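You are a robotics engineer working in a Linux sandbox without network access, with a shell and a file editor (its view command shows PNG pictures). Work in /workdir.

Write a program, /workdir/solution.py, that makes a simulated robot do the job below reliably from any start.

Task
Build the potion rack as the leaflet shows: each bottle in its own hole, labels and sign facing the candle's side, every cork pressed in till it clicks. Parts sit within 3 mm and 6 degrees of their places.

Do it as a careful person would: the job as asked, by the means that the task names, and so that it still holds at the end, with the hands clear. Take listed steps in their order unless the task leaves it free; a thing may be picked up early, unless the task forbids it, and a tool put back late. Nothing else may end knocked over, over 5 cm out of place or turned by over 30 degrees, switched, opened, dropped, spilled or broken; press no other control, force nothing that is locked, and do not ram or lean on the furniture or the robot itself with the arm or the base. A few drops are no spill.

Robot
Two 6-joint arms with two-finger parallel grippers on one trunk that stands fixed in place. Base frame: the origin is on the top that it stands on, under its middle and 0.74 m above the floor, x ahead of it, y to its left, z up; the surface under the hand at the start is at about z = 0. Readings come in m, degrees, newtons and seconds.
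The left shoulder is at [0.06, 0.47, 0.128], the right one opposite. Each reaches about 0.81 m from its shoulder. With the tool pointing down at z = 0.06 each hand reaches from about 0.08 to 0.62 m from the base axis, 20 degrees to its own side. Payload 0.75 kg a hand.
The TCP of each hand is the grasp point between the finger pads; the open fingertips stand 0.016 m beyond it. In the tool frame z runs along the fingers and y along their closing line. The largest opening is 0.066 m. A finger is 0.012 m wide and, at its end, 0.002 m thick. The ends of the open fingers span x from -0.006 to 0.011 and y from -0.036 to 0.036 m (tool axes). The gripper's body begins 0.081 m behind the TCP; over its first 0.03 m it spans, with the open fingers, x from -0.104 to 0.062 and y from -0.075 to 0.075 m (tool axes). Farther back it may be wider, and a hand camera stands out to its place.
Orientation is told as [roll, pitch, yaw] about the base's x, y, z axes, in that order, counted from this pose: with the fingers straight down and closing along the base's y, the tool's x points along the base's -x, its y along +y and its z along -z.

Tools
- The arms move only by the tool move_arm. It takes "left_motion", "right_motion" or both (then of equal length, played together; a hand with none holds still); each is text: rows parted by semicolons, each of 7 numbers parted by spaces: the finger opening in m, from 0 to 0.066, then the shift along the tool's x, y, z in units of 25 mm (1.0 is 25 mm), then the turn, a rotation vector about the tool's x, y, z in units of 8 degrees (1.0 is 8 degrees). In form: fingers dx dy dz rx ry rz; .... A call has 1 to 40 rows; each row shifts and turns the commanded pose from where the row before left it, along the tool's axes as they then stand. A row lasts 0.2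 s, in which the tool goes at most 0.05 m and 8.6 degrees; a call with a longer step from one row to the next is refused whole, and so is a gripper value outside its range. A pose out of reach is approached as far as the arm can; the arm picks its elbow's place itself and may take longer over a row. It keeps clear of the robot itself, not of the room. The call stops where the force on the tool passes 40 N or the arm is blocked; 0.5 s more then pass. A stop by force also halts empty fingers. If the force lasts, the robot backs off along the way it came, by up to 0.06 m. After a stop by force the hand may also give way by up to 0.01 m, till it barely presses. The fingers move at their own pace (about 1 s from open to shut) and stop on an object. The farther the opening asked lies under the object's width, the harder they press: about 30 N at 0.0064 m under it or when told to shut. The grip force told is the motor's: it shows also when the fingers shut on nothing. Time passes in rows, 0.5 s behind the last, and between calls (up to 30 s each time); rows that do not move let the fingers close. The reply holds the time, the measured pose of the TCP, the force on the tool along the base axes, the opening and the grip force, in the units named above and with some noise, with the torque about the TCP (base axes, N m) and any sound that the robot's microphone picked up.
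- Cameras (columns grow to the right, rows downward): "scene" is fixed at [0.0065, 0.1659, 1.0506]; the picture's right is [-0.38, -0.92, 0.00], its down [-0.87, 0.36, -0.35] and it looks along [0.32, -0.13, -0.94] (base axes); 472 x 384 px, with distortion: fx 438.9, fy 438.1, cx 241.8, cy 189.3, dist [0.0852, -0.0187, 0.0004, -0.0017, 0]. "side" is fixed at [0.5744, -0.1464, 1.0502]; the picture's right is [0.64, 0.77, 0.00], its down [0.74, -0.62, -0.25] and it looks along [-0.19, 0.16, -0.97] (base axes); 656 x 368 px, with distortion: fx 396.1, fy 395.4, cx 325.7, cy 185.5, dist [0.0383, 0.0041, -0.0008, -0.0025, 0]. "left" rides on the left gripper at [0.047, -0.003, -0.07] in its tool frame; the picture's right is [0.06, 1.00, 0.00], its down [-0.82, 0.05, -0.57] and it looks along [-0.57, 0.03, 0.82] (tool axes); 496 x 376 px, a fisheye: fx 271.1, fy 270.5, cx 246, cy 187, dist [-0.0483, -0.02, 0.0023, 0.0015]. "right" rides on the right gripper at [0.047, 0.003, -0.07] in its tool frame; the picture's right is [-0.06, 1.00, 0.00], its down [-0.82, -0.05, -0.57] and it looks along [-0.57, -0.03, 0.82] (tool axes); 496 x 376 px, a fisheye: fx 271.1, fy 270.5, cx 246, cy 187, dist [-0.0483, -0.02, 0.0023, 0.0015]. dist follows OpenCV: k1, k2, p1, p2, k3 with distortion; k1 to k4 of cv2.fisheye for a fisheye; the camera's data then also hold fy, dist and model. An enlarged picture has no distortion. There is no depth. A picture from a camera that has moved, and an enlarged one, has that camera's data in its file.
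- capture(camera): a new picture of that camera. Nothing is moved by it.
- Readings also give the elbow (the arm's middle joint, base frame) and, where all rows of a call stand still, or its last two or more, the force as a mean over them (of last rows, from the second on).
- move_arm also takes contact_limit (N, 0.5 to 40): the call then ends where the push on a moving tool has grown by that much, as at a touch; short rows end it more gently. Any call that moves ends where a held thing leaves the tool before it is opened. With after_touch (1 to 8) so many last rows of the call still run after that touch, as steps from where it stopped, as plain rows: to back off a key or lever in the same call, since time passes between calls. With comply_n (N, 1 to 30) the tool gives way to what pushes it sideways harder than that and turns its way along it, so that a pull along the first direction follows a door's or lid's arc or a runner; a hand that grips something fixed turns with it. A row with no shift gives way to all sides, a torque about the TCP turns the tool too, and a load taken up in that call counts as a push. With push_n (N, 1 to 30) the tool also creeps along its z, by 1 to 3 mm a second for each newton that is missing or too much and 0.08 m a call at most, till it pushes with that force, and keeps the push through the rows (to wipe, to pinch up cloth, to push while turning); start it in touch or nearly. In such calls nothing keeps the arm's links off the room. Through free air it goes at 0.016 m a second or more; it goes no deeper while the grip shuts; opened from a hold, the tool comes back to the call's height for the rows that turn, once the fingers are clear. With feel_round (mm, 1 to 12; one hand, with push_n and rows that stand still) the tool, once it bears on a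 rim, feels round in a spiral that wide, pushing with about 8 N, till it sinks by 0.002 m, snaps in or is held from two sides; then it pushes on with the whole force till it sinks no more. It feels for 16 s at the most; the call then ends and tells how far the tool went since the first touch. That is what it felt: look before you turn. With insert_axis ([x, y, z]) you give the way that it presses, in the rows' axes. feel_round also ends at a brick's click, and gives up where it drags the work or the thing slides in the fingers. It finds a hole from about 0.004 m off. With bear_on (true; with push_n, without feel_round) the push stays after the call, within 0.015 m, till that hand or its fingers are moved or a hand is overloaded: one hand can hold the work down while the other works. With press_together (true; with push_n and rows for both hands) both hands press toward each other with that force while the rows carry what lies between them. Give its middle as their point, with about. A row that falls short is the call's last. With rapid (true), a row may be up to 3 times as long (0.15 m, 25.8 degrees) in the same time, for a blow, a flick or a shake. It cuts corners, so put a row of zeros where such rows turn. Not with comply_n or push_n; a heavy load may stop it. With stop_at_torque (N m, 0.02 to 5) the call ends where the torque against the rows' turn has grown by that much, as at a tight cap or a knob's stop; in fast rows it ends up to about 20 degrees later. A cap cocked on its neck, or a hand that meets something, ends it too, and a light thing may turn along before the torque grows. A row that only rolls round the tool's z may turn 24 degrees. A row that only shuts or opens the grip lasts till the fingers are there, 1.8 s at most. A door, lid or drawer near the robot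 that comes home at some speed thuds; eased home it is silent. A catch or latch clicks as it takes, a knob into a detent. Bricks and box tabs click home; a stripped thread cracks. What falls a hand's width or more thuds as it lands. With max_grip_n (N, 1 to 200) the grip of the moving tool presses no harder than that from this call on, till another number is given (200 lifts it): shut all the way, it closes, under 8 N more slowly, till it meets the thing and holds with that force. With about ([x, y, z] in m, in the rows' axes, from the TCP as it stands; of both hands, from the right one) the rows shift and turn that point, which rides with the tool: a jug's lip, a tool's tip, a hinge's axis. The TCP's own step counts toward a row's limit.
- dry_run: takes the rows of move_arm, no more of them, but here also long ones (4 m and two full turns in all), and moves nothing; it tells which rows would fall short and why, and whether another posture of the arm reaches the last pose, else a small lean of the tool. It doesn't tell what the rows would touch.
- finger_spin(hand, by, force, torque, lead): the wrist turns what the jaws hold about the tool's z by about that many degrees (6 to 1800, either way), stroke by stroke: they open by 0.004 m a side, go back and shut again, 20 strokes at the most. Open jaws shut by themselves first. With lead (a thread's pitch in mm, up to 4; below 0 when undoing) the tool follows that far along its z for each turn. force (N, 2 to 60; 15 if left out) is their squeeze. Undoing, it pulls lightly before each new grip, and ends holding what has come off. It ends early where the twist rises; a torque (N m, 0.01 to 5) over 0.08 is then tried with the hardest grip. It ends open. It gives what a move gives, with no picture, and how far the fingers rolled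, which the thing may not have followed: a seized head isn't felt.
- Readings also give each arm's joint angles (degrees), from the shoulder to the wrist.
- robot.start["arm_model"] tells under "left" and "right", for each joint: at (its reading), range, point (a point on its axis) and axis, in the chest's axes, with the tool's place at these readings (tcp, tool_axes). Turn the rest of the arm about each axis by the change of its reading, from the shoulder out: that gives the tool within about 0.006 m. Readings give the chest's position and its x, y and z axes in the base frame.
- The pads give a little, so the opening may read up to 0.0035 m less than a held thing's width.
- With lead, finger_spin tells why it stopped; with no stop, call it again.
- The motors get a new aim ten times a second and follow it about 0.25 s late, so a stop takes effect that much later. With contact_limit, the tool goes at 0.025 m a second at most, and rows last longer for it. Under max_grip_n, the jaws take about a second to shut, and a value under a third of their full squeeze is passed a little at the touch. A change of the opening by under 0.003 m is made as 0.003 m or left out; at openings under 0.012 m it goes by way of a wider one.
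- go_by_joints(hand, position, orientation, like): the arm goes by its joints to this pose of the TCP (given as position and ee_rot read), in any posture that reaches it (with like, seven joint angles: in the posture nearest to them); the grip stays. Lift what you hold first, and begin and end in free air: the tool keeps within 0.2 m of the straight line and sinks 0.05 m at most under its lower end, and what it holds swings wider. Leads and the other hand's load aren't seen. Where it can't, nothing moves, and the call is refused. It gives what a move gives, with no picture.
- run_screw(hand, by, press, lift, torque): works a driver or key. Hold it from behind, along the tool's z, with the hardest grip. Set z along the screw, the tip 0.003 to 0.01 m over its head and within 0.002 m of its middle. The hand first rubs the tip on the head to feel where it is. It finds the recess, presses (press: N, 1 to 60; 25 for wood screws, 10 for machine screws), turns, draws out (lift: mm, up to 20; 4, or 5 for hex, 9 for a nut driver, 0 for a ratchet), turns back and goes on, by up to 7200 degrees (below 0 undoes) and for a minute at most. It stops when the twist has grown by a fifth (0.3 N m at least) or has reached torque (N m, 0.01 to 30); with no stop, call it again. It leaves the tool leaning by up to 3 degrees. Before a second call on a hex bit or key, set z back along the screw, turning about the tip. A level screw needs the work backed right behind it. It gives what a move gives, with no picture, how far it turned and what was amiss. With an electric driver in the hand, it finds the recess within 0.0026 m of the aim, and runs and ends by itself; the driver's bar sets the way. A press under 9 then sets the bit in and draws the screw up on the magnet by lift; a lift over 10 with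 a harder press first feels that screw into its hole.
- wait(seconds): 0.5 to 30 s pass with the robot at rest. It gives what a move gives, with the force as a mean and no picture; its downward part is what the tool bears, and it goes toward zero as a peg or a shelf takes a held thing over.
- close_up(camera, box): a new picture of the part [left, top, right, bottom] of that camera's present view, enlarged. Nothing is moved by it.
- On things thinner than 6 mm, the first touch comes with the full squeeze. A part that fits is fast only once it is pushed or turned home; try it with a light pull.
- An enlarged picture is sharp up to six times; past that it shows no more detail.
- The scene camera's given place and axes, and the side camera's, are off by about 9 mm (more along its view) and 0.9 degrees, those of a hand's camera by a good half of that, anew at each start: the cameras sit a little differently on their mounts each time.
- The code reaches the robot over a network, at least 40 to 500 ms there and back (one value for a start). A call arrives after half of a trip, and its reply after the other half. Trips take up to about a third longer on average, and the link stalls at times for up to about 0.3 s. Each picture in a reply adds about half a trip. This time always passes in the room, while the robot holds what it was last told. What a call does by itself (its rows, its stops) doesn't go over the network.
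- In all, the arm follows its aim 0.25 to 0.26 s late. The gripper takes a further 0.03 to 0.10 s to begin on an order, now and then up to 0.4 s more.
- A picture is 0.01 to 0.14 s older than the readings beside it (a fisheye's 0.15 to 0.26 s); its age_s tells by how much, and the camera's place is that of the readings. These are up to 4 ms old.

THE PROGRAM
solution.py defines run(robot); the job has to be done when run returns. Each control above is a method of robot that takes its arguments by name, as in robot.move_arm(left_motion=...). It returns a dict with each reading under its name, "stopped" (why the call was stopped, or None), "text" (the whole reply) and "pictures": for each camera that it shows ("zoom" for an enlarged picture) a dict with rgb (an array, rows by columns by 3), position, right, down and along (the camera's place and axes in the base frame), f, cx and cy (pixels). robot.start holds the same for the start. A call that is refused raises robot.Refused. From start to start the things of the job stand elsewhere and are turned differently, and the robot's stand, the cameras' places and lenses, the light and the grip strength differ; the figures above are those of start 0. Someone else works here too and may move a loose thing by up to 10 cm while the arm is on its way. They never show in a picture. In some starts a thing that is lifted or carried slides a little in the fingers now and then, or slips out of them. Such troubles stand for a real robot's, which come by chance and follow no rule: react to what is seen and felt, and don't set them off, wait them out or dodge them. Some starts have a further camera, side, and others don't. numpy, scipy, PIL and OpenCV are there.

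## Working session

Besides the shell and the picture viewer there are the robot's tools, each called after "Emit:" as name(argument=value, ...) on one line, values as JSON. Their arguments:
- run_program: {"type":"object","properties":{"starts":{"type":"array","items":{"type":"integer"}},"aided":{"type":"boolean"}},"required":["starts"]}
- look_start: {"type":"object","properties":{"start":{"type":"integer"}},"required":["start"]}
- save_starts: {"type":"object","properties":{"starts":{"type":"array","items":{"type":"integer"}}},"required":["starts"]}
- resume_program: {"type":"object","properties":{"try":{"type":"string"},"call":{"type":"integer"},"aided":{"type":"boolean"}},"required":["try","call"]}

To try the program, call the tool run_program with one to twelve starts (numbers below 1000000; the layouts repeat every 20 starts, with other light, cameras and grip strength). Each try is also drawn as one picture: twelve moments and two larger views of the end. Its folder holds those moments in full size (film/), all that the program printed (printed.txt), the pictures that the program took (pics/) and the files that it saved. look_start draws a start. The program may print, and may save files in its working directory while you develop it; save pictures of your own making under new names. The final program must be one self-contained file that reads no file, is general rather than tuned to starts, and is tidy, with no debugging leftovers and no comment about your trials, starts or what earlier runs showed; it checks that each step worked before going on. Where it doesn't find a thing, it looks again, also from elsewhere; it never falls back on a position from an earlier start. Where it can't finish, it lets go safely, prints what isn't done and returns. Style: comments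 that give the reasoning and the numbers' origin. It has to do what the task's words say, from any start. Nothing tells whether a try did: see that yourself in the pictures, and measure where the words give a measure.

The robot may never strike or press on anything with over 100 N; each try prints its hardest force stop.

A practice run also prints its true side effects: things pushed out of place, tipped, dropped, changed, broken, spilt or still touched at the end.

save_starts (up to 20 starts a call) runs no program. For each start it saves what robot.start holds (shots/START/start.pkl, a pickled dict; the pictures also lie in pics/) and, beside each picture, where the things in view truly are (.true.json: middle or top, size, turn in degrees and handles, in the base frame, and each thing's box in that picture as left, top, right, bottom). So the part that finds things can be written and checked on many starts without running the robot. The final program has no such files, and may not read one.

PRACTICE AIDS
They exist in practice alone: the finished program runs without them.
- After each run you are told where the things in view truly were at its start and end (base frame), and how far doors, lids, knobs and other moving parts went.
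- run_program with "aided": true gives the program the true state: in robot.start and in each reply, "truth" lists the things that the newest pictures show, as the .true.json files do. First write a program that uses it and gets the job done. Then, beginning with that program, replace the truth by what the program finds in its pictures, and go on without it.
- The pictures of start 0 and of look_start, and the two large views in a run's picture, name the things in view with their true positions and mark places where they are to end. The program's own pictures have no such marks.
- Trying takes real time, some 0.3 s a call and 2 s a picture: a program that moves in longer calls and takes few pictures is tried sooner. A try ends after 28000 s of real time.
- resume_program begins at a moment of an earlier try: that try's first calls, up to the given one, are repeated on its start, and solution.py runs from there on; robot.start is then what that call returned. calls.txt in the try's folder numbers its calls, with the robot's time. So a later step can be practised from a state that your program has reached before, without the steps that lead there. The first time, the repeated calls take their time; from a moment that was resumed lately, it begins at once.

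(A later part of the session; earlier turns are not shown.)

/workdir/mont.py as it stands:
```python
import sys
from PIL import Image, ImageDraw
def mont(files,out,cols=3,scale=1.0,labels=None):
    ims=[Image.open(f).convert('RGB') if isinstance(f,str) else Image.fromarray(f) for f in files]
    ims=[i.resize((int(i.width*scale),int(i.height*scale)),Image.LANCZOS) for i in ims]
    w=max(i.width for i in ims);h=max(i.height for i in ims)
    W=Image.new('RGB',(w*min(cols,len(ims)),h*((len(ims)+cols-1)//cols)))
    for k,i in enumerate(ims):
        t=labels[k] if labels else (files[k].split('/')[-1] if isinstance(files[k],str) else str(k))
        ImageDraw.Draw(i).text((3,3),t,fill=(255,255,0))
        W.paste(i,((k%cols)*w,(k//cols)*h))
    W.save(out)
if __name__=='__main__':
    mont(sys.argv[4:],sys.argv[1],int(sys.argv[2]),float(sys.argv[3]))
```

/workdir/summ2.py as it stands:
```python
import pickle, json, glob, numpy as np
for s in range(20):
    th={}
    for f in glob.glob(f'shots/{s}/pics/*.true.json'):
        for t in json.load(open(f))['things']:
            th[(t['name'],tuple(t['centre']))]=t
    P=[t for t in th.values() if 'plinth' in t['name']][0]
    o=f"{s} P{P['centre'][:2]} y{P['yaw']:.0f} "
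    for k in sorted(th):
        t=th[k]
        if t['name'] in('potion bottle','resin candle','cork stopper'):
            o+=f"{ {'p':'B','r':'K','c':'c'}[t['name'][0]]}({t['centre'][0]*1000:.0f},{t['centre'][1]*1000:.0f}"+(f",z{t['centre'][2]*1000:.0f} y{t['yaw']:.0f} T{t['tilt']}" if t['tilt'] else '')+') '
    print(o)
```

```bash
cd /workdir && cat src/40_vision.py dev/lib.py dev/kin.py dev/x_base.py
```

```text
# ------------------------------------------------------------------ fitting shapes to pictures

OPPONENT = np.array([[1 / 3, 1 / 3, 1 / 3], [1, -1, 0], [0.5, 0.5, -1]], np.float32)


def ramp(x, zero, one):
    return np.clip((x - zero) / (one - zero), 0, 1)


def tone_map(rgb, name):
    """Colours are told by u = log(red / green) and v = log(blue / green), which shading leaves alone. With the
    board balanced to BOARD_RGB, wood of any shade lies near u + 0.3 v = 0.2, v < -0.25."""
    log = np.log(rgb + 4)
    u, v, light = log[..., 0] - log[..., 1], log[..., 2] - log[..., 1], rgb.mean(-1)
    return {
        "red": lambda: ramp(u + 0.5 * v, 0.36, 0.52) * ramp(v, 0.1, -0.05) * ramp(u, 0.55, 0.7),
        "green": lambda: ramp(u + 0.3 * v, 0.0, -0.14) * ramp(v, -0.2, -0.35),
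        "blue": lambda: ramp(v - u, -0.2, 0.0) * ramp(u, 0.2, 0.1) * ramp(light, 25, 35),
        "purple": lambda: ramp(v + 0.5 * u, 0.16, 0.32) * ramp(v, -0.15, -0.03) * ramp(u, 0.25, 0.35),
        "orange": lambda: ramp(u + 0.3 * v, 0.29, 0.38) * ramp(v, -0.4, -0.55) * ramp(u + 0.5 * v, 0.6, 0.45),
        "slate": lambda: ramp(v, -0.3, -0.15) * ramp(light, 18, 32) * ramp(np.abs(u - 0.28), 0.25, 0.15),
        "black": lambda: ramp(rgb[..., 0], 90, 55),
    }[name]().astype(np.float32)


class View:
    """An enlarged (so undistorted) picture, and the pose of its camera in the frame that the fits are made in."""

    def __init__(self, picture, T, white=(1, 1, 1)):
        self.f, self.centre = picture["f"], np.array([picture["cx"], picture["cy"]]) - 0.5
        self.rgb = picture["rgb"].astype(np.float32) / np.float32(white)
        self.size = np.array(self.rgb.shape[1::-1])
        self.colour = cv2.GaussianBlur(self.rgb, (0, 0), 0.6) @ OPPONENT.T
        self.T, self.tones = T, {}

    def project(self, points):
        local = apply(inv(self.T), points)
        return local[..., :2] / np.maximum(local[..., 2:], 1e-3) * self.f + self.centre

    def depth(self, point):
        return (point - self.T[:3, 3]) @ self.T[:3, 2]

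    def ray(self, pixel):
        pixel = np.asarray(pixel, float)
        return np.concatenate([(pixel - self.centre) / self.f, np.ones(pixel.shape[:-1] + (1,))], -1) @ self.T[:3, :3].T

    def at_height(self, pixel, z):
        ray = self.ray(pixel)
        return self.T[:3, 3] + ray * (z - self.T[2, 3]) / ray[..., 2:]

    def inside(self, pixels, border=0):
        return np.all((pixels >= border) & (pixels <= self.size - 1 - border), axis=-1)

    def tone(self, name):
        """How well each pixel has that colour, from 0 to 1."""
        if name not in self.tones:
            self.tones[name] = tone_map(cv2.GaussianBlur(self.rgb, (0, 0), 1.0), name)
        return self.tones[name]


def sample(image, pixels):
    pixels = np.asarray(pixels, np.float32)
    flat = pixels.reshape(len(pixels), -1, 2)
    values = cv2.remap(image, flat[..., 0], flat[..., 1], cv2.INTER_LINEAR, borderMode=cv2.BORDER_REPLICATE)
    return values.reshape(pixels.shape[:-1] + image.shape[2:])


def unseen(view, points, others, margin=1.5 * MM):
    """Which points lie behind one of the others, a list of (shape, pose)."""
    hidden = np.zeros(len(points), bool)
    eye, rays = view.T[:3, 3], unit(points - view.T[:3, 3])
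    for shape, T in others:
        to_middle = apply(T, shape.middle) - eye
        near = np.linalg.norm(np.cross(rays, to_middle), axis=1) < shape.radius + 2 * margin
        if near.any():
            hidden[near] |= shape.hides(apply(inv(T), eye), apply(inv(T), points[near]), margin)
    return hidden


class Outline:
    """Points along those edges of a shape that a view shows."""

    def __init__(self, view, shape, T, others=(), count=260):
        E = shape.edges
        eye = apply(inv(T), view.T[:3, 3])
        front1, front2 = (np.sum((eye - E[:, :3]) * E[:, k:k + 3], 1) > 0 for k in (6, 9))
        a, b = view.project(apply(T, E[:, :3])), view.project(apply(T, E[:, 3:6]))
        ahead = np.minimum(view.depth(apply(T, E[:, :3])), view.depth(apply(T, E[:, 3:6]))) > 0.01
        shown = ahead & ((front1 != front2) | (front1 & (E[:, 12] == 0)))
        length = np.where(shown, np.linalg.norm(b - a, axis=1), 0)
        ends = np.cumsum(length)
        along = np.arange(2.0, ends[-1], np.clip(ends[-1] / count, 3.0, 9.0))
        i = np.searchsorted(ends, along)
        t = 1 - (ends[i] - along) / length[i]
        local = E[i, :3] + t[:, None] * (E[i, 3:6] - E[i, :3])
        raised = local + 0.3 * MM * unit(E[i, 6:9] + E[i, 9:12])
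        pixels = view.project(apply(T, local))
        keep = view.inside(pixels, 3) & ~shape.hides(eye, raised, -0.05 * MM)
        keep[keep] = ~unseen(view, apply(T, raised[keep]), others)
        i, self.local, self.pixels = i[keep], local[keep], pixels[keep]
        normal = unit(b - a)[i][:, ::-1] * (1, -1)
        outward = view.project(apply(T, raised[keep])) - self.pixels
        self.normal = normal * np.where(np.sum(normal * outward, 1) < 0, -1, 1)[:, None]
        self.rim = (front1 != front2)[i]                       # on the silhouette, as against a crease
        self.brink = np.sum(E[i, 6:9] * E[i, 9:12], 1) < -0.99  # of a face, with its own shaded wall perhaps beyond
        self.tones = E[i, 13].astype(int)
        self.view, self.shape, self.index, self.t = view, shape, i, t[keep]

    def __len__(self):
        return len(self.local)

    def slopes(self, T):
        """How far each point moves along its normal, in pixels, for a nudge of the pose."""
        points = apply(T, self.local)
        local = apply(inv(self.view.T), points)
        z = local[:, 2:]
        across = np.c_[self.normal, -np.sum(self.normal * local[:, :2], 1, keepdims=True) / z] * self.view.f / z
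        across = across @ self.view.T[:3, :3].T
        return np.c_[np.cross(points - T[:3, 3], across), across]

    def evidence(self, reach):
        """For each point and each whole-pixel offset along its normal, how much it looks like that edge (0 to 1),
        and the offset refined to a part of a pixel. Averaging along the edge mutes stripes and dots."""
        steps = np.arange(-reach - 2, reach + 3)
        line = self.pixels[:, None] + steps[:, None] * self.normal[:, None]
        tangent = self.normal[:, None, ::-1] * (1, -1)
        profile = sum(sample(self.view.colour, line + k * tangent) for k in (-2.5, -1.2, 0, 1.2, 2.5)) / 5
        step = np.linalg.norm(profile[:, 2:] - profile[:, :-2], axis=2)
        before, peak, after = step[:, :-2], step[:, 1:-1], step[:, 2:]
        contrast = peak / (profile[:, 2:-2, 0] + 25)
        score = contrast ** 2 / (contrast ** 2 + 0.06 ** 2) * (peak >= before) * (peak > after)
        darker = ramp(profile[:, 4:, 0] / (profile[:, :-4, 0] + 1), 0.8, 0.6)
        for tone in set(self.tones) - {0}:
            own = self.tones == tone
            inner, outer = (sample(self.view.tone(TONES[tone]), line[own, 2:-2] + k * self.normal[own, None])
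                            for k in (-2.5, 2.5))
            ends = np.maximum(1 - 0.85 * outer, darker[own] * self.brink[own, None])
            score[own] *= np.where(self.rim[own, None], inner * ends, 0.5 * np.minimum(inner, outer))
        fine = 0.5 * (after - before) / np.maximum(2 * peak - before - after, 1e-6)
        return score * self.view.inside(line[:, 2:-2], 1), steps[2:-2] + fine.clip(-0.5, 0.5)

    def slide(self, reach):
        """The shift in the picture, within reach pixels, at which the edges are best met, and how well."""
        score = self.evidence(int(reach * 1.42) + 2)[0].astype(np.float32)
        score = cv2.GaussianBlur(cv2.dilate(score, np.ones((1, 3))), (7, 1), 1.2)
        grid = np.arange(-reach, reach + 1, 1 + reach // 30)
        shifts = np.stack(np.meshgrid(grid, grid), -1).reshape(-1, 2)
        columns = np.rint(self.normal @ shifts.T).astype(int) + score.shape[1] // 2
        total = np.take_along_axis(score, columns, 1).mean(0) * (1 - 0.1 * np.sum(shifts ** 2, 1) / reach ** 2)
        return shifts[total.argmax()], total.max()


class Fit:
    """A shape's pose from the edges in some views. info is what the pictures alone tell about it (an inverse
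    covariance), support the share of the silhouette that was found where the pose puts it."""

    def __init__(self, shape, guess, cov, views, others=(), start=None, widths=(5.0, 3.0, 2.0, 1.3, 1.0)):
        self.T, self.info, self.pull = (guess if start is None else start), np.zeros((6, 6)), np.zeros(6)
        self.support, self.count, self.cov = 0.0, 0, cov
        prior = np.linalg.inv(cov)
        for width in widths:
            self.outlines = [o for o in (Outline(v, shape, self.T, others) for v in views) if len(o) >= 8]
            if not self.outlines:
                self.support = 0.0
                return
            J, offset, weight = (np.concatenate(x) for x in zip(*(self.match(o, width) for o in self.outlines)))
            off, d = gap(self.T, guess), np.zeros(6)
            for _ in range(4):
                # Neighbouring points err together, so each counts as if it were good to 1.5 pixels only.
                w = weight / (1 + ((offset - J @ d) / (0.6 * width)) ** 2) / 1.5 ** 2
                self.info = J.T @ (J * w[:, None])
                d = np.linalg.solve(self.info + prior, J.T @ (w * offset) - prior @ off)
            self.T, left = nudge(self.T, d), offset - J @ d
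            self.pull, self.cov = J.T @ (w * left), np.linalg.inv(self.info + prior)
            rim = np.concatenate([o.rim for o in self.outlines])
            self.found = (weight > 0.2) & (np.abs(left) < 1.5)
            self.count, self.support = int(self.found.sum()), self.found[rim].sum() / max(rim.sum(), 12)

    def match(self, outline, width):
        score, offset = outline.evidence(int(2.5 * width) + 1)
        best = np.argmax(score * np.exp(-0.5 * (offset / (1.5 * width)) ** 2), 1)
        rows = np.arange(len(best))
        return outline.slopes(self.T), offset[rows, best], score[rows, best]


def locate(shape, guess, cov, views, others=(), starts=None, keep=2):
    """Fit a shape whose pose is known only roughly: first slide each starting pose over the first picture, as far
    as cov allows, then refine the most promising ones."""
    view, slid = views[0], []
    for T in starts or [guess]:
        outline = Outline(view, shape, T, others, 160)
        if len(outline) >= 8:
            J = outline.slopes(T)
            wander = np.sqrt(np.percentile(np.sum(J[:, 3:] @ cov[3:, 3:] * J[:, 3:], 1), 80))
            pixels, score = outline.slide(int(np.clip(2.5 * wander, 6, 110)))
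            depth = view.depth(apply(T, outline.local.mean(0)))
            slid.append((score, pose(T[:3, :3], T[:3, 3] + view.T[:3, :2] @ pixels * depth / view.f), T))
    slid.sort(key=lambda s: -s[0])
    fits = [Fit(shape, T, cov, views, others, start) for _, start, T in slid[:keep] + [(0, guess, guess)]]
    return max(fits, key=lambda fit: fit.support)

import glob,pickle,json,sys,os
sys.path.insert(0,'/workdir')
import numpy as np
np.set_printoptions(precision=4,suppress=True,linewidth=200)
for _f in sorted(glob.glob('/workdir/src/*.py')): exec(compile(open(_f).read(),_f,'exec'))
from mont import mont
def campose(c): return pose(np.array([c['right'],c['down'],c['along']]).T,c['position'])
def draw(view,fits,scale=1):
    im=np.clip(view.rgb,0,255).astype('u1').copy()
    if scale!=1: im=cv2.resize(im,None,fx=scale,fy=scale,interpolation=cv2.INTER_CUBIC)
    for f in fits:
        k=0
        for o in f.outlines:
            if o.view is view:
                for p,ok in zip(view.project(apply(f.T,o.local)),f.found[k:k+len(o)]):
                    cv2.circle(im,tuple(((p+.5)*scale*8-4).astype(int).tolist()),8,(0,255,0) if ok else (255,0,255),-1,cv2.LINE_AA,3)
            k+=len(o)
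    return im
import numpy as np
from scipy.spatial.transform import Rotation
np.set_printoptions(precision=4,suppress=True,linewidth=200)
DOWN = np.diag([-1.0, 1.0, -1.0])
def rot(axis, deg):
    return Rotation.from_euler(axis, deg, degrees=True).as_matrix()
def pose(R=None, p=(0, 0, 0)):
    T = np.eye(4)
    if R is not None: T[:3, :3] = R
    T[:3, 3] = p
    return T
def inv(T):
    return pose(T[:3, :3].T, -T[:3, :3].T @ T[:3, 3])
def rotvec(R): return Rotation.from_matrix(R).as_rotvec()
def expm(w): return Rotation.from_rotvec(w).as_matrix()
def read_pose(rep,h): return pose(rot('xyz',rep[h+'_ee_rot'])@DOWN, rep[h+'_position'])
LINK=np.array([[0,0,1.],[0,1,0],[-1,0,0]])
class Kin:
    def __init__(s,start,h):
        m=start['arm_model'][h]; P=np.array(m['point'])+np.array([0,0,0.128])
        s.S=P[1]; s.L1=0.3059; s.L2=0.300; s.L3=0.1997
    def fk(s,q):
        az,e1,e2,r4,p5,r6=q
        Rz=rot('z',az)
        W=s.S+Rz@np.array([s.L1*np.cos(np.radians(e1))+s.L2*np.cos(np.radians(e1-e2)),0,s.L1*np.sin(np.radians(e1))+s.L2*np.sin(np.radians(e1-e2))])
        R=Rz@rot('y',e2-e1)@rot('XYX',[r4,p5,r6])@LINK
        return pose(R,W+s.L3*R[:,2])
    def ik(s,T):
        d=T[:3,3]-s.L3*T[:3,2]-s.S; r=np.linalg.norm(d)
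        c=(r*r-s.L1**2-s.L2**2)/(2*s.L1*s.L2)
        if abs(c)>1: return None
        e2=np.arccos(c); e1=np.arctan2(d[2],np.hypot(d[0],d[1]))+np.arctan2(s.L2*np.sin(e2),s.L1+s.L2*c)
        az,e1,e2=np.degrees([np.arctan2(d[1],d[0]),e1,e2])
        M=(rot('z',az)@rot('y',e2-e1)).T@T[:3,:3]@LINK.T
        return np.array([az,e1,e2,*np.degrees([np.arctan2(M[1,0],-M[2,0]),np.arccos(np.clip(M[0,0],-1,1)),np.arctan2(M[0,1],M[0,2])])])
import pickle, time, os
def tilt(yaw,t=0,roll=0): return rot('xyz',[roll,-t,yaw])@DOWN
def fish(c,Pc):
    r=np.hypot(Pc[:,0],Pc[:,1]); th=np.arctan2(r,Pc[:,2]); k=c['dist']
    d=th*(1+k[0]*th**2+k[1]*th**4+k[2]*th**6+k[3]*th**8)/np.maximum(r,1e-9)
    return np.c_[c['cx']+c['f']*d*Pc[:,0],c['cy']+c['fy']*d*Pc[:,1]]
def campose(c): return pose(np.array([c['right'],c['down'],c['along']]).T,c['position'])
class X:
    def __init__(s,robot):
        s.r=robot; s.rep=robot.start; s.g={'left':0.066,'right':0.066}; s.log=[]; s.n=0; s.moves=[]
        s.cmd={h:read_pose(s.rep,h) for h in s.g}; s.k={h:Kin(s.rep,h) for h in s.g}
        s.cam={h:inv(s.cmd[h])@campose(s.rep['pictures'][h]) for h in s.g}
    def go(s,h,T,g=None,still=2,step=0.04,**k):
        if g is not None: s.g[h]=g
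        q=s.k[h].ik(T)
        if q is None or q[2]<22: print('OUT OF REACH',h,T[:3,3],q); return None
        A=s.cmd[h]; rv=rotvec(A[:3,:3].T@T[:3,:3]); d=T[:3,3]-A[:3,3]
        n=max(1,int(np.ceil(max(np.linalg.norm(d)/step,np.degrees(np.linalg.norm(rv))/7))))
        out=[];R=A[:3,:3]
        for i in range(n):
            out.append(' '.join('%.5f'%v for v in [s.g[h],*(R.T@d/n/0.025),*(np.degrees(rv)/n/8)])); R=R@expm(rv/n)
        out+=['%.4f 0 0 0 0 0 0'%s.g[h]]*still
        s.rep=s.r.move_arm(**{h+'_motion':';'.join(out)},**k); s.n+=1
        s.cmd[h]=T.copy(); M=read_pose(s.rep,h); qm=s.k[h].ik(M)
        s.moves.append((h,T,M,q,qm,s.rep[h+'_contact_force']))
        print(s.n,h,'q',q.round(0),'lag',(q-qm).round(2),'err mm',((M[:3,3]-T[:3,3])*1000).round(1),'F',s.rep[h+'_contact_force'],s.rep[h+'_opening'],s.rep['stopped'])
        if s.rep['stopped']: s.cmd[h]=M
        return s.rep
    def pic(s,cam,box=None,tag=''):
        r=s.r.capture(camera=cam) if box is None else s.r.close_up(camera=cam,box=[int(b) for b in box]); s.n+=1
        p=dict(list(r['pictures'].values())[0]); p['cam']=cam; p['tag']=tag; p['n']=s.n; p['box']=box
        p['rep']={k:v for k,v in s.rep.items() if k not in('pictures','text','truth')}; p['truth']=r.get('truth')
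        s.log.append(p); return p
    def zoom(s,h,P,rad,tag=''):
        C=read_pose(s.rep,h)@s.cam[h]
        Pc=(np.array(P)-C[:3,3])@C[:3,:3]; u=Pc[:2]/Pc[2]; w=rad/Pc[2]
        px=fish(s.r.start['pictures'][h],np.array([[u[0]+a*w,u[1]+b*w,1] for a,b in((-1,0),(1,0),(0,1),(0,-1))]))
        box=[np.clip(px[:,0].min(),0,470),np.clip(px[:,1].min(),0,350),np.clip(px[:,0].max(),26,496),np.clip(px[:,1].max(),26,376)]
        return s.pic(h,box,tag)
    def look(s,h,P,R,dist,off=25):
        d=R@np.array([-np.sin(np.radians(off)),0,np.cos(np.radians(off))])
        return pose(R,np.array(P)-d*dist-R@s.cam[h][:3,3])
    def via(s,h,T,z=0.18):
        A=s.cmd[h].copy()
        if A[2,3]<z-0.005: A[2,3]=z; s.go(h,A,still=0)
        B=T.copy(); B[2,3]=max(z,B[2,3])
        if B[2,3]>T[2,3]: s.go(h,B,still=0)
        return s.go(h,T)
    def save(s,name='log.pkl'):
        pickle.dump({'start':s.r.start,'pics':s.log,'moves':s.moves},open(name,'wb'))
def run(robot):
    x=X(robot)
    try: main(x)
    finally: x.save()
```

```bash
cd /workdir && cat dev/a3.py dev/f1.py dev/rect.py show.py mont.py; cat solution.py | sed -n '/def main/,$p'; python summ2.py | head -80
```

```text
from lib import *
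import kin
from scipy.optimize import least_squares
PL=Shape().add(plinth_shape()).add(shelf_shape(),shift(-0.098,0,-0.001)).done()
def model(K,q,X,v):
    e1=np.radians(q[1]); e2=np.radians(q[1]-q[2]); T=K.fk(q)
    az=np.radians(q[0]); out=np.array([np.cos(az),np.sin(az),0]); tz=T[:3,2]@out
    dq=v[:6].copy()
    dq[1]+=v[12]*np.cos(e1)+v[13]*np.cos(e2)+v[15]*tz; dq[2]+=v[14]*np.cos(e2)+v[16]*tz
    dq[4]+=v[17]*tz; dq[3]+=v[18]*(T[:3,2]@np.cross(EZ,out))
    return nudge(K.fk(q+dq),np.r_[np.radians(v[19:22]),v[22:25]*MM])@X@pose(turn(np.radians(v[6:9])),v[9:12]*MM)
for run in sorted(glob.glob('runs/007*')):
    D=pickle.load(open(run+'/log.pkl','rb')); P=[t for t in D['start']['truth'] if 'plinth' in t['name']][0]['centre']
    TP=shift(P[0],P[1],0.021); start=D['start']
    for h in('right','left'):
        K=kin.Kin(start,h); X=inv(kin.read_pose(start,h))@campose(start['pictures'][h])
        cs=[c for c in D['pics'] if c['cam']==h and c['tag']!='fingers'][8:]
        qs=[K.ik(campose(c)@inv(X)) for c in cs]; v=np.zeros(25)
        for it in range(3):
            obs=[]
            for c,q in zip(cs,qs):
                V=View(c,model(K,q,X,v)); f=locate(PL,TP,spread(3,10) if it==0 else spread(1,3),[V])
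                if f.support>0.7: obs.append((q,TP@inv(f.T)@V.T,np.linalg.cholesky(f.info+np.eye(6)).T))
            def res(v,raw=False):
                r=[]
                for q,C,Lc in obs:
                    d=gap(model(K,q,X,v)@inv(C)@TP,TP); r.append(np.r_[np.degrees(d[:3]),d[3:]*1000] if raw else Lc@d)
                return np.array(r) if raw else np.r_[np.ravel(r),v/sd]
            for name,sd in (('offs+cam',np.r_[[2]*6,[.7]*3,[4]*3,[1e-4]*13]),('+sag',np.r_[[2]*6,[.7]*3,[4]*3,[1]*7,[1e-4]*6]),('+base',np.r_[[2]*6,[.7]*3,[4]*3,[1]*7,[.5]*3,[2]*3])):
                if it<2 and name!='+base': continue
                r=least_squares(res,np.zeros(25),loss='soft_l1',x_scale=sd); v=r.x
                if it==2: print(run[-7:],h,len(obs),name,'rms',res(v,True).std(0).round(2),'q',v[:6].round(1),'cam',v[6:12].round(1),'sag',v[12:19].round(1),v[19:].round(1) if name=='+base' else '')
from lib import *
import kin
from scipy.optimize import least_squares
def fingers(p,op):
    x0,x1,t0,x2,x3,yi,yo,y0=p; s=Shape("black")
    for sg in(1,-1):
        def r(xa,xb,ya,yb,z):
            o=np.array([(xa,ya),(xb,ya),(xb,yb),(xa,yb)])+(0,op*500); o=o*(1,sg); return np.c_[o[::sg],[z]*4]
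        lo,hi=r(x2,x3,yi,yo,-20),r(x0,x1,y0,y0+t0,16)
        s.solid(np.r_[lo,hi]).loft(lo,hi,rims=(False,True))
    return s.done()
def undist(c):
    K=np.array([[c['f'],0,c['cx']-.5],[0,c['fy'],c['cy']-.5],[0,0,1.]]); N=np.array([[350,0,247.5],[0,350,199.5],[0,0,1.]])
    return dict(rgb=cv2.fisheye.undistortImage(c['rgb'],K,np.array(c['dist']),Knew=N,new_size=(496,400)),f=350,cx=248,cy=200)
H=[]
for run in sorted(glob.glob('runs/007*')):
    D=pickle.load(open(run+'/log.pkl','rb')); st=D['start']
    for h in('right','left'):
        X=inv(kin.read_pose(st,h))@campose(st['pictures'][h])
        H.append([X,X.copy(),[(c,c['rep'][h+'_opening']) for c in D['pics'] if c['cam']==h and c['tag']=='fingers'],1])
for s in range(20):
    st=pickle.load(open(f'shots/{s}/start.pkl','rb'))
    for h in('right','left'):
        X=inv(kin.read_pose(st,h))@campose(st['pictures'][h]); H.append([X,X.copy(),[(undist(st['pictures'][h]),0.066)],0.3])
p=np.array([-3,7,2,-20,15,3,18,0.])
for it in range(5):
    N=np.zeros((8,8)); b=np.zeros(8); ims=[]; sup=[]; D=[]
    for hh in H:
        X0,X,cs,wt=hh
        if it==0:
            c,op=cs[0]; f=locate(fingers(p,op),np.eye(4),spread(1,4),[View(c,X)]); X=inv(f.T)@X
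        A=np.zeros((14,14)); g=np.zeros(14)
        for c,op in cs:
            v=View(c,X); sh=fingers(p,op); o=Outline(v,sh,np.eye(4)); F=Fit.__new__(Fit); F.T=np.eye(4); wd=[6,4,2.5,1.5,1][it]
            J,off,w=F.match(o,wd); Jp=[]
            for k in range(8):
                E=fingers(p+np.eye(8)[k]*.01,op).edges[o.index]; Jp.append(((v.project(E[:,:3]+o.t[:,None]*(E[:,3:6]-E[:,:3]))-o.pixels)*o.normal).sum(1)/.01)
            J=np.c_[J,np.array(Jp).T]; ww=w/(1+(off/wd)**2)*wt*o.rim; A+=J.T@(J*ww[:,None]); g+=J.T@(ww*off)
            F.outlines=[o]; F.found=(w>.2)&(abs(off)<1.5); ims.append(draw(v,[F])); sup.append(F.found[o.rim].mean())
        Pi=np.linalg.inv(spread(.5,4)); e=gap(X0@inv(X),np.eye(4)); A[:6,:6]+=Pi; g[:6]-=Pi@e
        Ai=np.linalg.inv(A[:6,:6]); N+=A[6:,6:]-A[6:,:6]@Ai@A[:6,6:]; b+=g[6:]-A[6:,:6]@Ai@g[:6]; D.append((X,Ai,A[:6,6:],g[:6]))
    dp=np.linalg.solve(N+np.eye(8)/25,b); p=p+dp
    for hh,(X,Ai,B,g) in zip(H,D): hh[1]=inv(nudge(np.eye(4),Ai@(g-B@dp)))@X
    print(it,p.round(2),np.mean(sup[:18]).round(2),np.mean(sup[18:]).round(2))
E=np.array([gap(inv(h[0])@h[1],np.eye(4)) for h in H]); E[:,:3]=np.degrees(E[:,:3]); E[:,3:]*=1000
print(E[:6].round(1)); print('mean',E[6:].mean(0).round(2),'sd',E[6:].std(0).round(2)); print(H[0][0],H[1][0])
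mont([ims[i] for i in(0,2,13,20)],'pics/m.png',4,0.9)
import sys; sys.path.insert(0,'dev'); sys.path.insert(0,'.')
import pickle, cv2
from kin import *
from scipy.optimize import least_squares
L=pickle.load(open('runs/006_start0/log.pkl','rb'))['pics']
def campose(c): return pose(np.array([c['right'],c['down'],c['along']]).T,c['position'])
def proj(c,T,P):
    Q=(np.array(P,float)-T[:3,3])@T[:3,:3]; return Q[...,:2]/Q[...,2:]*c['f']+[c['cx'],c['cy']]
def pnp(c,P,px,w=1e-3):
    T0=campose(c)
    def mk(v): return pose(expm(v[:3])@T0[:3,:3],T0[:3,3]+v[3:])
    r=least_squares(lambda v:np.r_[(proj(c,mk(v),P)-px).ravel(),v[:3]*w*10,v[3:]*w*100],np.zeros(6))
    print('rot',np.degrees(r.x[:3]).round(2),'pos',(r.x[3:]*1000).round(1),'res',np.abs(r.fun[:-6]).max().round(2))
    return mk(r.x)
def refine(c,T,segs,it=4):
    """snap the pose to straight edges"""
    img=cv2.GaussianBlur(c['rgb'].astype('f4'),(0,0),0.7)
    for k in range(it):
        P=[];N=[];M=[]
        for a,b in segs:
            X=np.linspace(a,b,40)[3:-3]; u=proj(c,T,X); t=u[-1]-u[0]; t/=np.linalg.norm(t); n=np.array([-t[1],t[0]])
            s=np.arange(-3,3.01,0.1); m=u[:,None]+s[None,:,None]*n
            pr=cv2.remap(img,m[...,0].astype('f4'),m[...,1].astype('f4'),cv2.INTER_CUBIC)
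            g=np.linalg.norm(pr[:,8:]-pr[:,:-8],axis=2); d=s[4:-4][g.argmax(1)]
            P+=list(X);N+=[n]*len(X);M+=list(u+d[:,None]*n)
        P,N,M=map(np.array,(P,N,M)); T0=T
        def mk(v): return pose(expm(v[:3])@T0[:3,:3],T0[:3,3]+v[3:])
        r=least_squares(lambda v:np.r_[((proj(c,mk(v),P)-M)*N).sum(1),v*3],np.zeros(6),loss='cauchy',f_scale=0.4); T=mk(r.x)
    T0=campose(c); print(' refined rot',np.degrees(rotvec(T[:3,:3]@T0[:3,:3].T)).round(2),'pos',((T[:3,3]-T0[:3,3])*1000).round(1),'med',np.median(np.abs(r.fun)).round(2))
    return T
def rectify(c,T,O,ex,ey,xr,yr,res=0.2,grid=5):
    xs=np.arange(xr[0],xr[1],res); ys=np.arange(yr[0],yr[1],res)
    P=np.array(O)+xs[None,:,None]*np.array(ex)/1000+ys[:,None,None]*np.array(ey)/1000
    m=proj(c,T,P).astype('f4'); return cv2.remap(c['rgb'],m[...,0],m[...,1],cv2.INTER_CUBIC),xs,ys
def cross(im,xs,ys,f,x=None,y=None,th=None):
    v=f(im.astype(float))
    if x is not None: v=v[:,np.abs(xs-x)<1].mean(1); t=ys
    else: v=v[np.abs(ys-y)<1].mean(0); t=xs
    i=np.nonzero((v[1:]-th)*(v[:-1]-th)<0)[0]
    return (t[i]+(th-v[i])/(v[i+1]-v[i])*(t[1]-t[0])).round(2)
def loop(P): return list(zip(P,np.roll(P,-1,0)))
k=1984/1932
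def px(i,pts): return np.array(pts)*k-[496*(i%4),496*(i//4)]
import sys,pickle,glob
from mont import mont
def last(): return sorted(glob.glob('runs/*'))[-1]
if __name__=='__main__':
    d=sys.argv[1] if sys.argv[1]!='-' else last()
    L=pickle.load(open(d+'/log.pkl','rb'))['pics']
    idx=eval(sys.argv[4]) if len(sys.argv)>4 else range(len(L))
    mont([L[i]['rgb'] for i in idx],'pics/m.png',int(sys.argv[2]),float(sys.argv[3]),[f"{i} {L[i]['tag']}" for i in idx])
import sys
from PIL import Image, ImageDraw
def mont(files,out,cols=3,scale=1.0,labels=None):
    ims=[Image.open(f).convert('RGB') if isinstance(f,str) else Image.fromarray(f) for f in files]
    ims=[i.resize((int(i.width*scale),int(i.height*scale)),Image.LANCZOS) for i in ims]
    w=max(i.width for i in ims);h=max(i.height for i in ims)
    W=Image.new('RGB',(w*min(cols,len(ims)),h*((len(ims)+cols-1)//cols)))
    for k,i in enumerate(ims):
        t=labels[k] if labels else (files[k].split('/')[-1] if isinstance(files[k],str) else str(k))
        ImageDraw.Draw(i).text((3,3),t,fill=(255,255,0))
        W.paste(i,((k%cols)*w,(k//cols)*h))
    W.save(out)
if __name__=='__main__':
    mont(sys.argv[4:],sys.argv[1],int(sys.argv[2]),float(sys.argv[3]))
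def main(x):
    rng=np.random.default_rng(1)
    P=[t for t in x.r.start['truth'] if 'plinth' in t['name']][0]['centre']; P=np.array(P)+[-0.03,0,0.006]
    x.go('left',pose(tilt(0),[0.25,0.3,0.22]))
    for h,sg in(('right',-1),('left',1)):
        k=x.k[h]
        T=pose(tilt(0,10),[P[0]-0.04,P[1]+sg*0.09,0.15]); x.go(h,T)
        for g in(0.066,0.03,0.012):
            x.go(h,T,g=g,still=6); x.pic(h,[110,100,390,300],'fingers')
        x.go(h,T,g=0.066,still=5)
        q0=k.ik(T)
        for a in list(np.arange(0,3.1,.5))+list(np.arange(2.5,-3.1,-.5))+list(np.arange(-2.5,0.1,.5)):
            x.go(h,k.fk(q0+a*np.array([1,1,1,1,1,1])),still=1)
            if a%1==0: x.zoom(h,P,0.14,'hyst')
        n=0
        while n<14:
            yaw=rng.uniform(-100,100); R=tilt(yaw,rng.uniform(-5,35),rng.uniform(-15,15))
            T=x.look(h,P+[0,sg*0.05,0],R,rng.uniform(0.22,0.3),rng.uniform(5,18)); q=k.ik(T)
            if q is None or q[2]<35 or T[2,3]<0.14 or abs(q[5])>160 or q[4]<25 or T[0,3]>0.38: continue
            x.go(h,T); x.zoom(h,P,0.15,'pose'); n+=1
        x.go(h,pose(tilt(0),[0.25,sg*0.3,0.22]))
0 P[0.335, -0.015] y-90 c(171,-88) c(219,-275) c(305,-228) c(374,200) B(211,-394) B(264,260) B(486,-163) B(574,299) K(563,-291) 
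1 P[0.335, -0.015] y-90 c(166,-18) c(285,156) c(437,-94) c(454,-268) B(109,-123) B(357,-336) B(471,232) B(599,247) K(460,-378,z8 y-180 T90) 
2 P[0.285, -0.065] y-90 c(205,262) c(255,87) c(353,-188) c(444,-321) B(92,-140) B(277,-384) B(407,130) B(545,264) K(343,-345) 
3 P[0.335, -0.015] y-90 c(105,49) c(394,-287) c(421,-83) c(421,191) B(316,-231) B(512,-405) B(580,322) B(591,251) K(469,-185) 
4 P[0.335, -0.065] y-90 c(334,-223) c(398,-366) c(419,298) c(572,226) B(231,-435,z15 y-136 T90) B(236,254) B(295,-388) B(314,290,z36 y29 T19) K(339,-305) 
5 P[0.335, -0.015] y-90 c(149,-90) c(512,309) c(519,-262) c(577,-267) B(155,-353,z15 y108 T90) B(276,282) B(414,-147) B(489,204) K(405,-270) 
6 P[0.335, -0.015] y-90 c(268,-148) c(352,240) c(402,234) c(423,-163) B(144,225,z15 y75 T90) B(258,-310) B(495,233) B(587,-270) K(553,-368) 
7 P[0.335, -0.015] y-90 c(125,-102) c(272,133) c(406,-111) c(558,299) B(285,-192) B(384,239) B(393,160) B(394,-314) K(269,-331) 
8 P[0.335, -0.015] y-90 c(273,252) c(286,375) c(307,-314) c(484,-215) B(131,251,z15 y-8 T90) B(244,-264) B(244,147) B(351,-165) K(194,-209) 
9 P[0.285, -0.065] y-90 c(313,-216) c(346,-246) c(356,239) c(492,304) B(96,-126) B(169,121) B(222,120) B(331,-297) K(402,-223) 
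10 P[0.335, -0.065] y-90 c(170,-173) c(195,113) c(389,-355) c(411,110) B(124,34) B(296,201) B(384,-262) B(448,-207) K(343,-310) 
11 P[0.335, -0.015] y-90 c(170,50) c(215,-178) c(225,-283) c(419,202) B(284,159) B(331,-252) B(567,264) B(572,-320) K(571,-267) 
12 P[0.285, -0.065] y-90 c(171,-228) c(304,94) c(345,-307) c(404,200) B(166,-379) B(208,-280) B(223,308,z15 y-36 T90) B(299,322,z16 y-102 T87) K(357,-247) 
13 P[0.335, -0.015] y-90 c(151,57) c(242,257) c(454,-334) c(547,-260) B(300,202) B(416,240) B(430,-162) B(568,-319) K(250,-304) 
14 P[0.335, -0.015] y-90 c(133,-340) c(181,-251) c(215,128) c(576,248) B(147,-211,z15 y29 T90) B(361,304) B(369,143) B(420,-118) K(394,-325) 
15 P[0.335, -0.015] y-90 c(214,-231) c(230,168) c(303,137) c(377,-337) B(106,-95) B(133,84) B(315,364,z15 y-121 T90) B(512,-384) K(423,-104) 
16 P[0.335, -0.015] y-90 c(197,-332) c(351,354,z10 y-100 T180) c(452,241) c(497,-382) B(246,-391) B(283,253) B(418,-256) B(541,271) K(285,-205) 
17 P[0.335, -0.015] y-90 c(127,104) c(331,297) c(453,-273) c(496,-259) B(83,-252) B(379,-288) B(392,178) B(395,294) K(244,-319) 
18 P[0.335, -0.015] y-90 c(327,-171) c(407,122) c(460,-275) c(474,307) B(369,180) B(397,-221) B(591,322) B(592,-313) K(217,-201) 
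19 P[0.285, -0.065] y-90 c(163,121) c(245,-228) c(372,-313) c(392,174) B(264,-364) B(293,-233) B(351,245) B(391,310,z15 y128 T90) K(361,-439,z10 y-1 T87) 
```

View /workdir/start0/pics/000_scene.png

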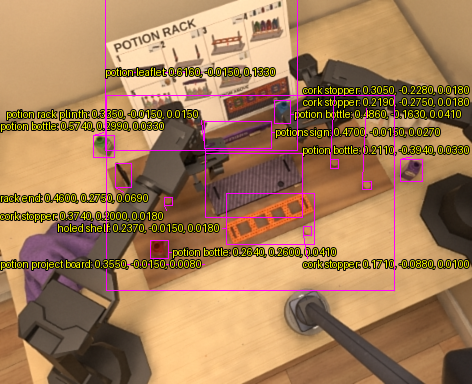

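```bash
cd /workdir && python show.py runs/006_start0 4 0.9 "range(16)" 2>&1 || python show.py runs/006_start0 4 0.9; python - <<'E'
import pickle,json
s=pickle.load(open('/workdir/shots/0/start.pkl','rb'))
print(s.keys())
print(json.dumps(json.load(open([f for f in __import__('glob').glob('/workdir/shots/0/**/*scene*.true.json',recursive=True)][0]))))
E
```

```text
Traceback (most recent call last):
  File "/workdir/show.py", line 8, in <module>
    mont([L[i]['rgb'] for i in idx],'pics/m.png',int(sys.argv[2]),float(sys.argv[3]),[f"{i} {L[i]['tag']}" for i in idx])
          ~^^^
IndexError: list index out of range
dict_keys(['stopped', 'text', 'clock', 'left_position', 'left_ee_rot', 'left_contact_force', 'left_wrist_torque', 'left_opening', 'left_gripper_force', 'left_joint angles', 'left_elbow', 'right_position', 'right_ee_rot', 'right_contact_force', 'right_wrist_torque', 'right_opening', 'right_gripper_force', 'right_joint angles', 'right_elbow', 'chest position', 'chest axes', 'pictures', 'arm_model'])
{"time_s": 0.0, "things": [{"name": "rack end", "centre": [0.46, 0.275, 0.069], "size": [0.006, 0.054, 0.123], "yaw": -90.0, "tilt": 0, "foot_top_z": [0.008, 0.131], "box": [115, 163, 131, 187]}, {"name": "rack end", "centre": [0.46, -0.305, 0.069], "size": [0.006, 0.054, 0.123], "yaw": -90.0, "tilt": 0, "foot_top_z": [0.008, 0.131]}, {"name": "holed shelf", "centre": [0.237, -0.015, 0.018], "size": [0.216, 0.054, 0.004], "yaw": -90.0, "tilt": 0, "foot_top_z": [0.016, 0.02], "box": [226, 193, 314, 244]}, {"name": "potion bottle", "centre": [0.574, 0.299, 0.033], "size": [0.03, 0.03, 0.066], "yaw": -45.0, "tilt": 0, "foot_top_z": [0.0, 0.066], "box": [93, 135, 114, 157]}, {"name": "potion bottle", "centre": [0.211, -0.394, 0.033], "size": [0.03, 0.03, 0.066], "yaw":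 -139.0, "tilt": 0, "foot_top_z": [0.0, 0.066], "box": [400, 159, 422, 181]}, {"name": "potion bottle", "centre": [0.264, 0.26, 0.041], "size": [0.03, 0.03, 0.066], "yaw": 153.0, "tilt": 0, "foot_top_z": [0.008, 0.074], "box": [150, 240, 168, 258]}, {"name": "potion bottle", "centre": [0.486, -0.163, 0.041], "size": [0.03, 0.03, 0.066], "yaw": -86.0, "tilt": 0, "foot_top_z": [0.008, 0.074], "box": [274, 100, 290, 123]}, {"name": "potions sign", "centre": [0.47, -0.015, 0.027], "size": [0.216, 0.004, 0.038], "yaw": -90.0, "tilt": 0, "foot_top_z": [0.008, 0.046], "box": [204, 121, 271, 148]}, {"name": "resin candle", "centre": [0.563, -0.291, 0.03], "size": [0.016, 0.016, 0.06], "yaw": 22.0, "tilt": 0, "foot_top_z": [0.0, 0.06]}, {"name": "cork stopper", "centre": [0.171, -0.088, 0.01], "size": [0.019, 0.019, 0.019], "yaw": 13.0, "tilt": 0, "foot_top_z": [0.0, 0.019], "box": [303, 226, 311, 235]}, {"name": "cork stopper", "centre": [0.219, -0.275, 0.018], "size": [0.019, 0.019, 0.019], "yaw": 14.0, "tilt": 0, "foot_top_z": [0.008, 0.027], "box": [362, 181, 371, 189]}, {"name": "cork stopper", "centre": [0.374, 0.2, 0.018], "size": [0.019, 0.019, 0.019], "yaw": 121.0, "tilt": 0, "foot_top_z": [0.008, 0.027], "box": [164, 197, 172, 205]}, {"name": "cork stopper", "centre": [0.305, -0.228, 0.018], "size": [0.019, 0.019, 0.019], "yaw": 58.0, "tilt": 0, "foot_top_z": [0.008, 0.027], "box": [330, 159, 338, 168]}, {"name": "potion rack plinth", "centre": [0.335, -0.015, 0.015], "size": [0.236, 0.084, 0.013], "yaw": -90.0, "tilt": 0, "foot_top_z": [0.008, 0.021], "box": [205, 153, 302, 217]}, {"name": "potion project board", "centre": [0.355, -0.015, 0.008], "size": [0.66, 0.33, 0.016], "yaw": -90.0, "tilt": 0, "foot_top_z": [0.0, 0.016], "box": [106, 95, 394, 290]}, {"name": "potion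 leaflet", "centre": [0.616, -0.015, 0.133], "size": [0.42, 0.193, 0.265], "yaw": -90.0, "tilt": 0, "foot_top_z": [0.0, 0.265], "box": [105, -8, 297, 150]}]}
```

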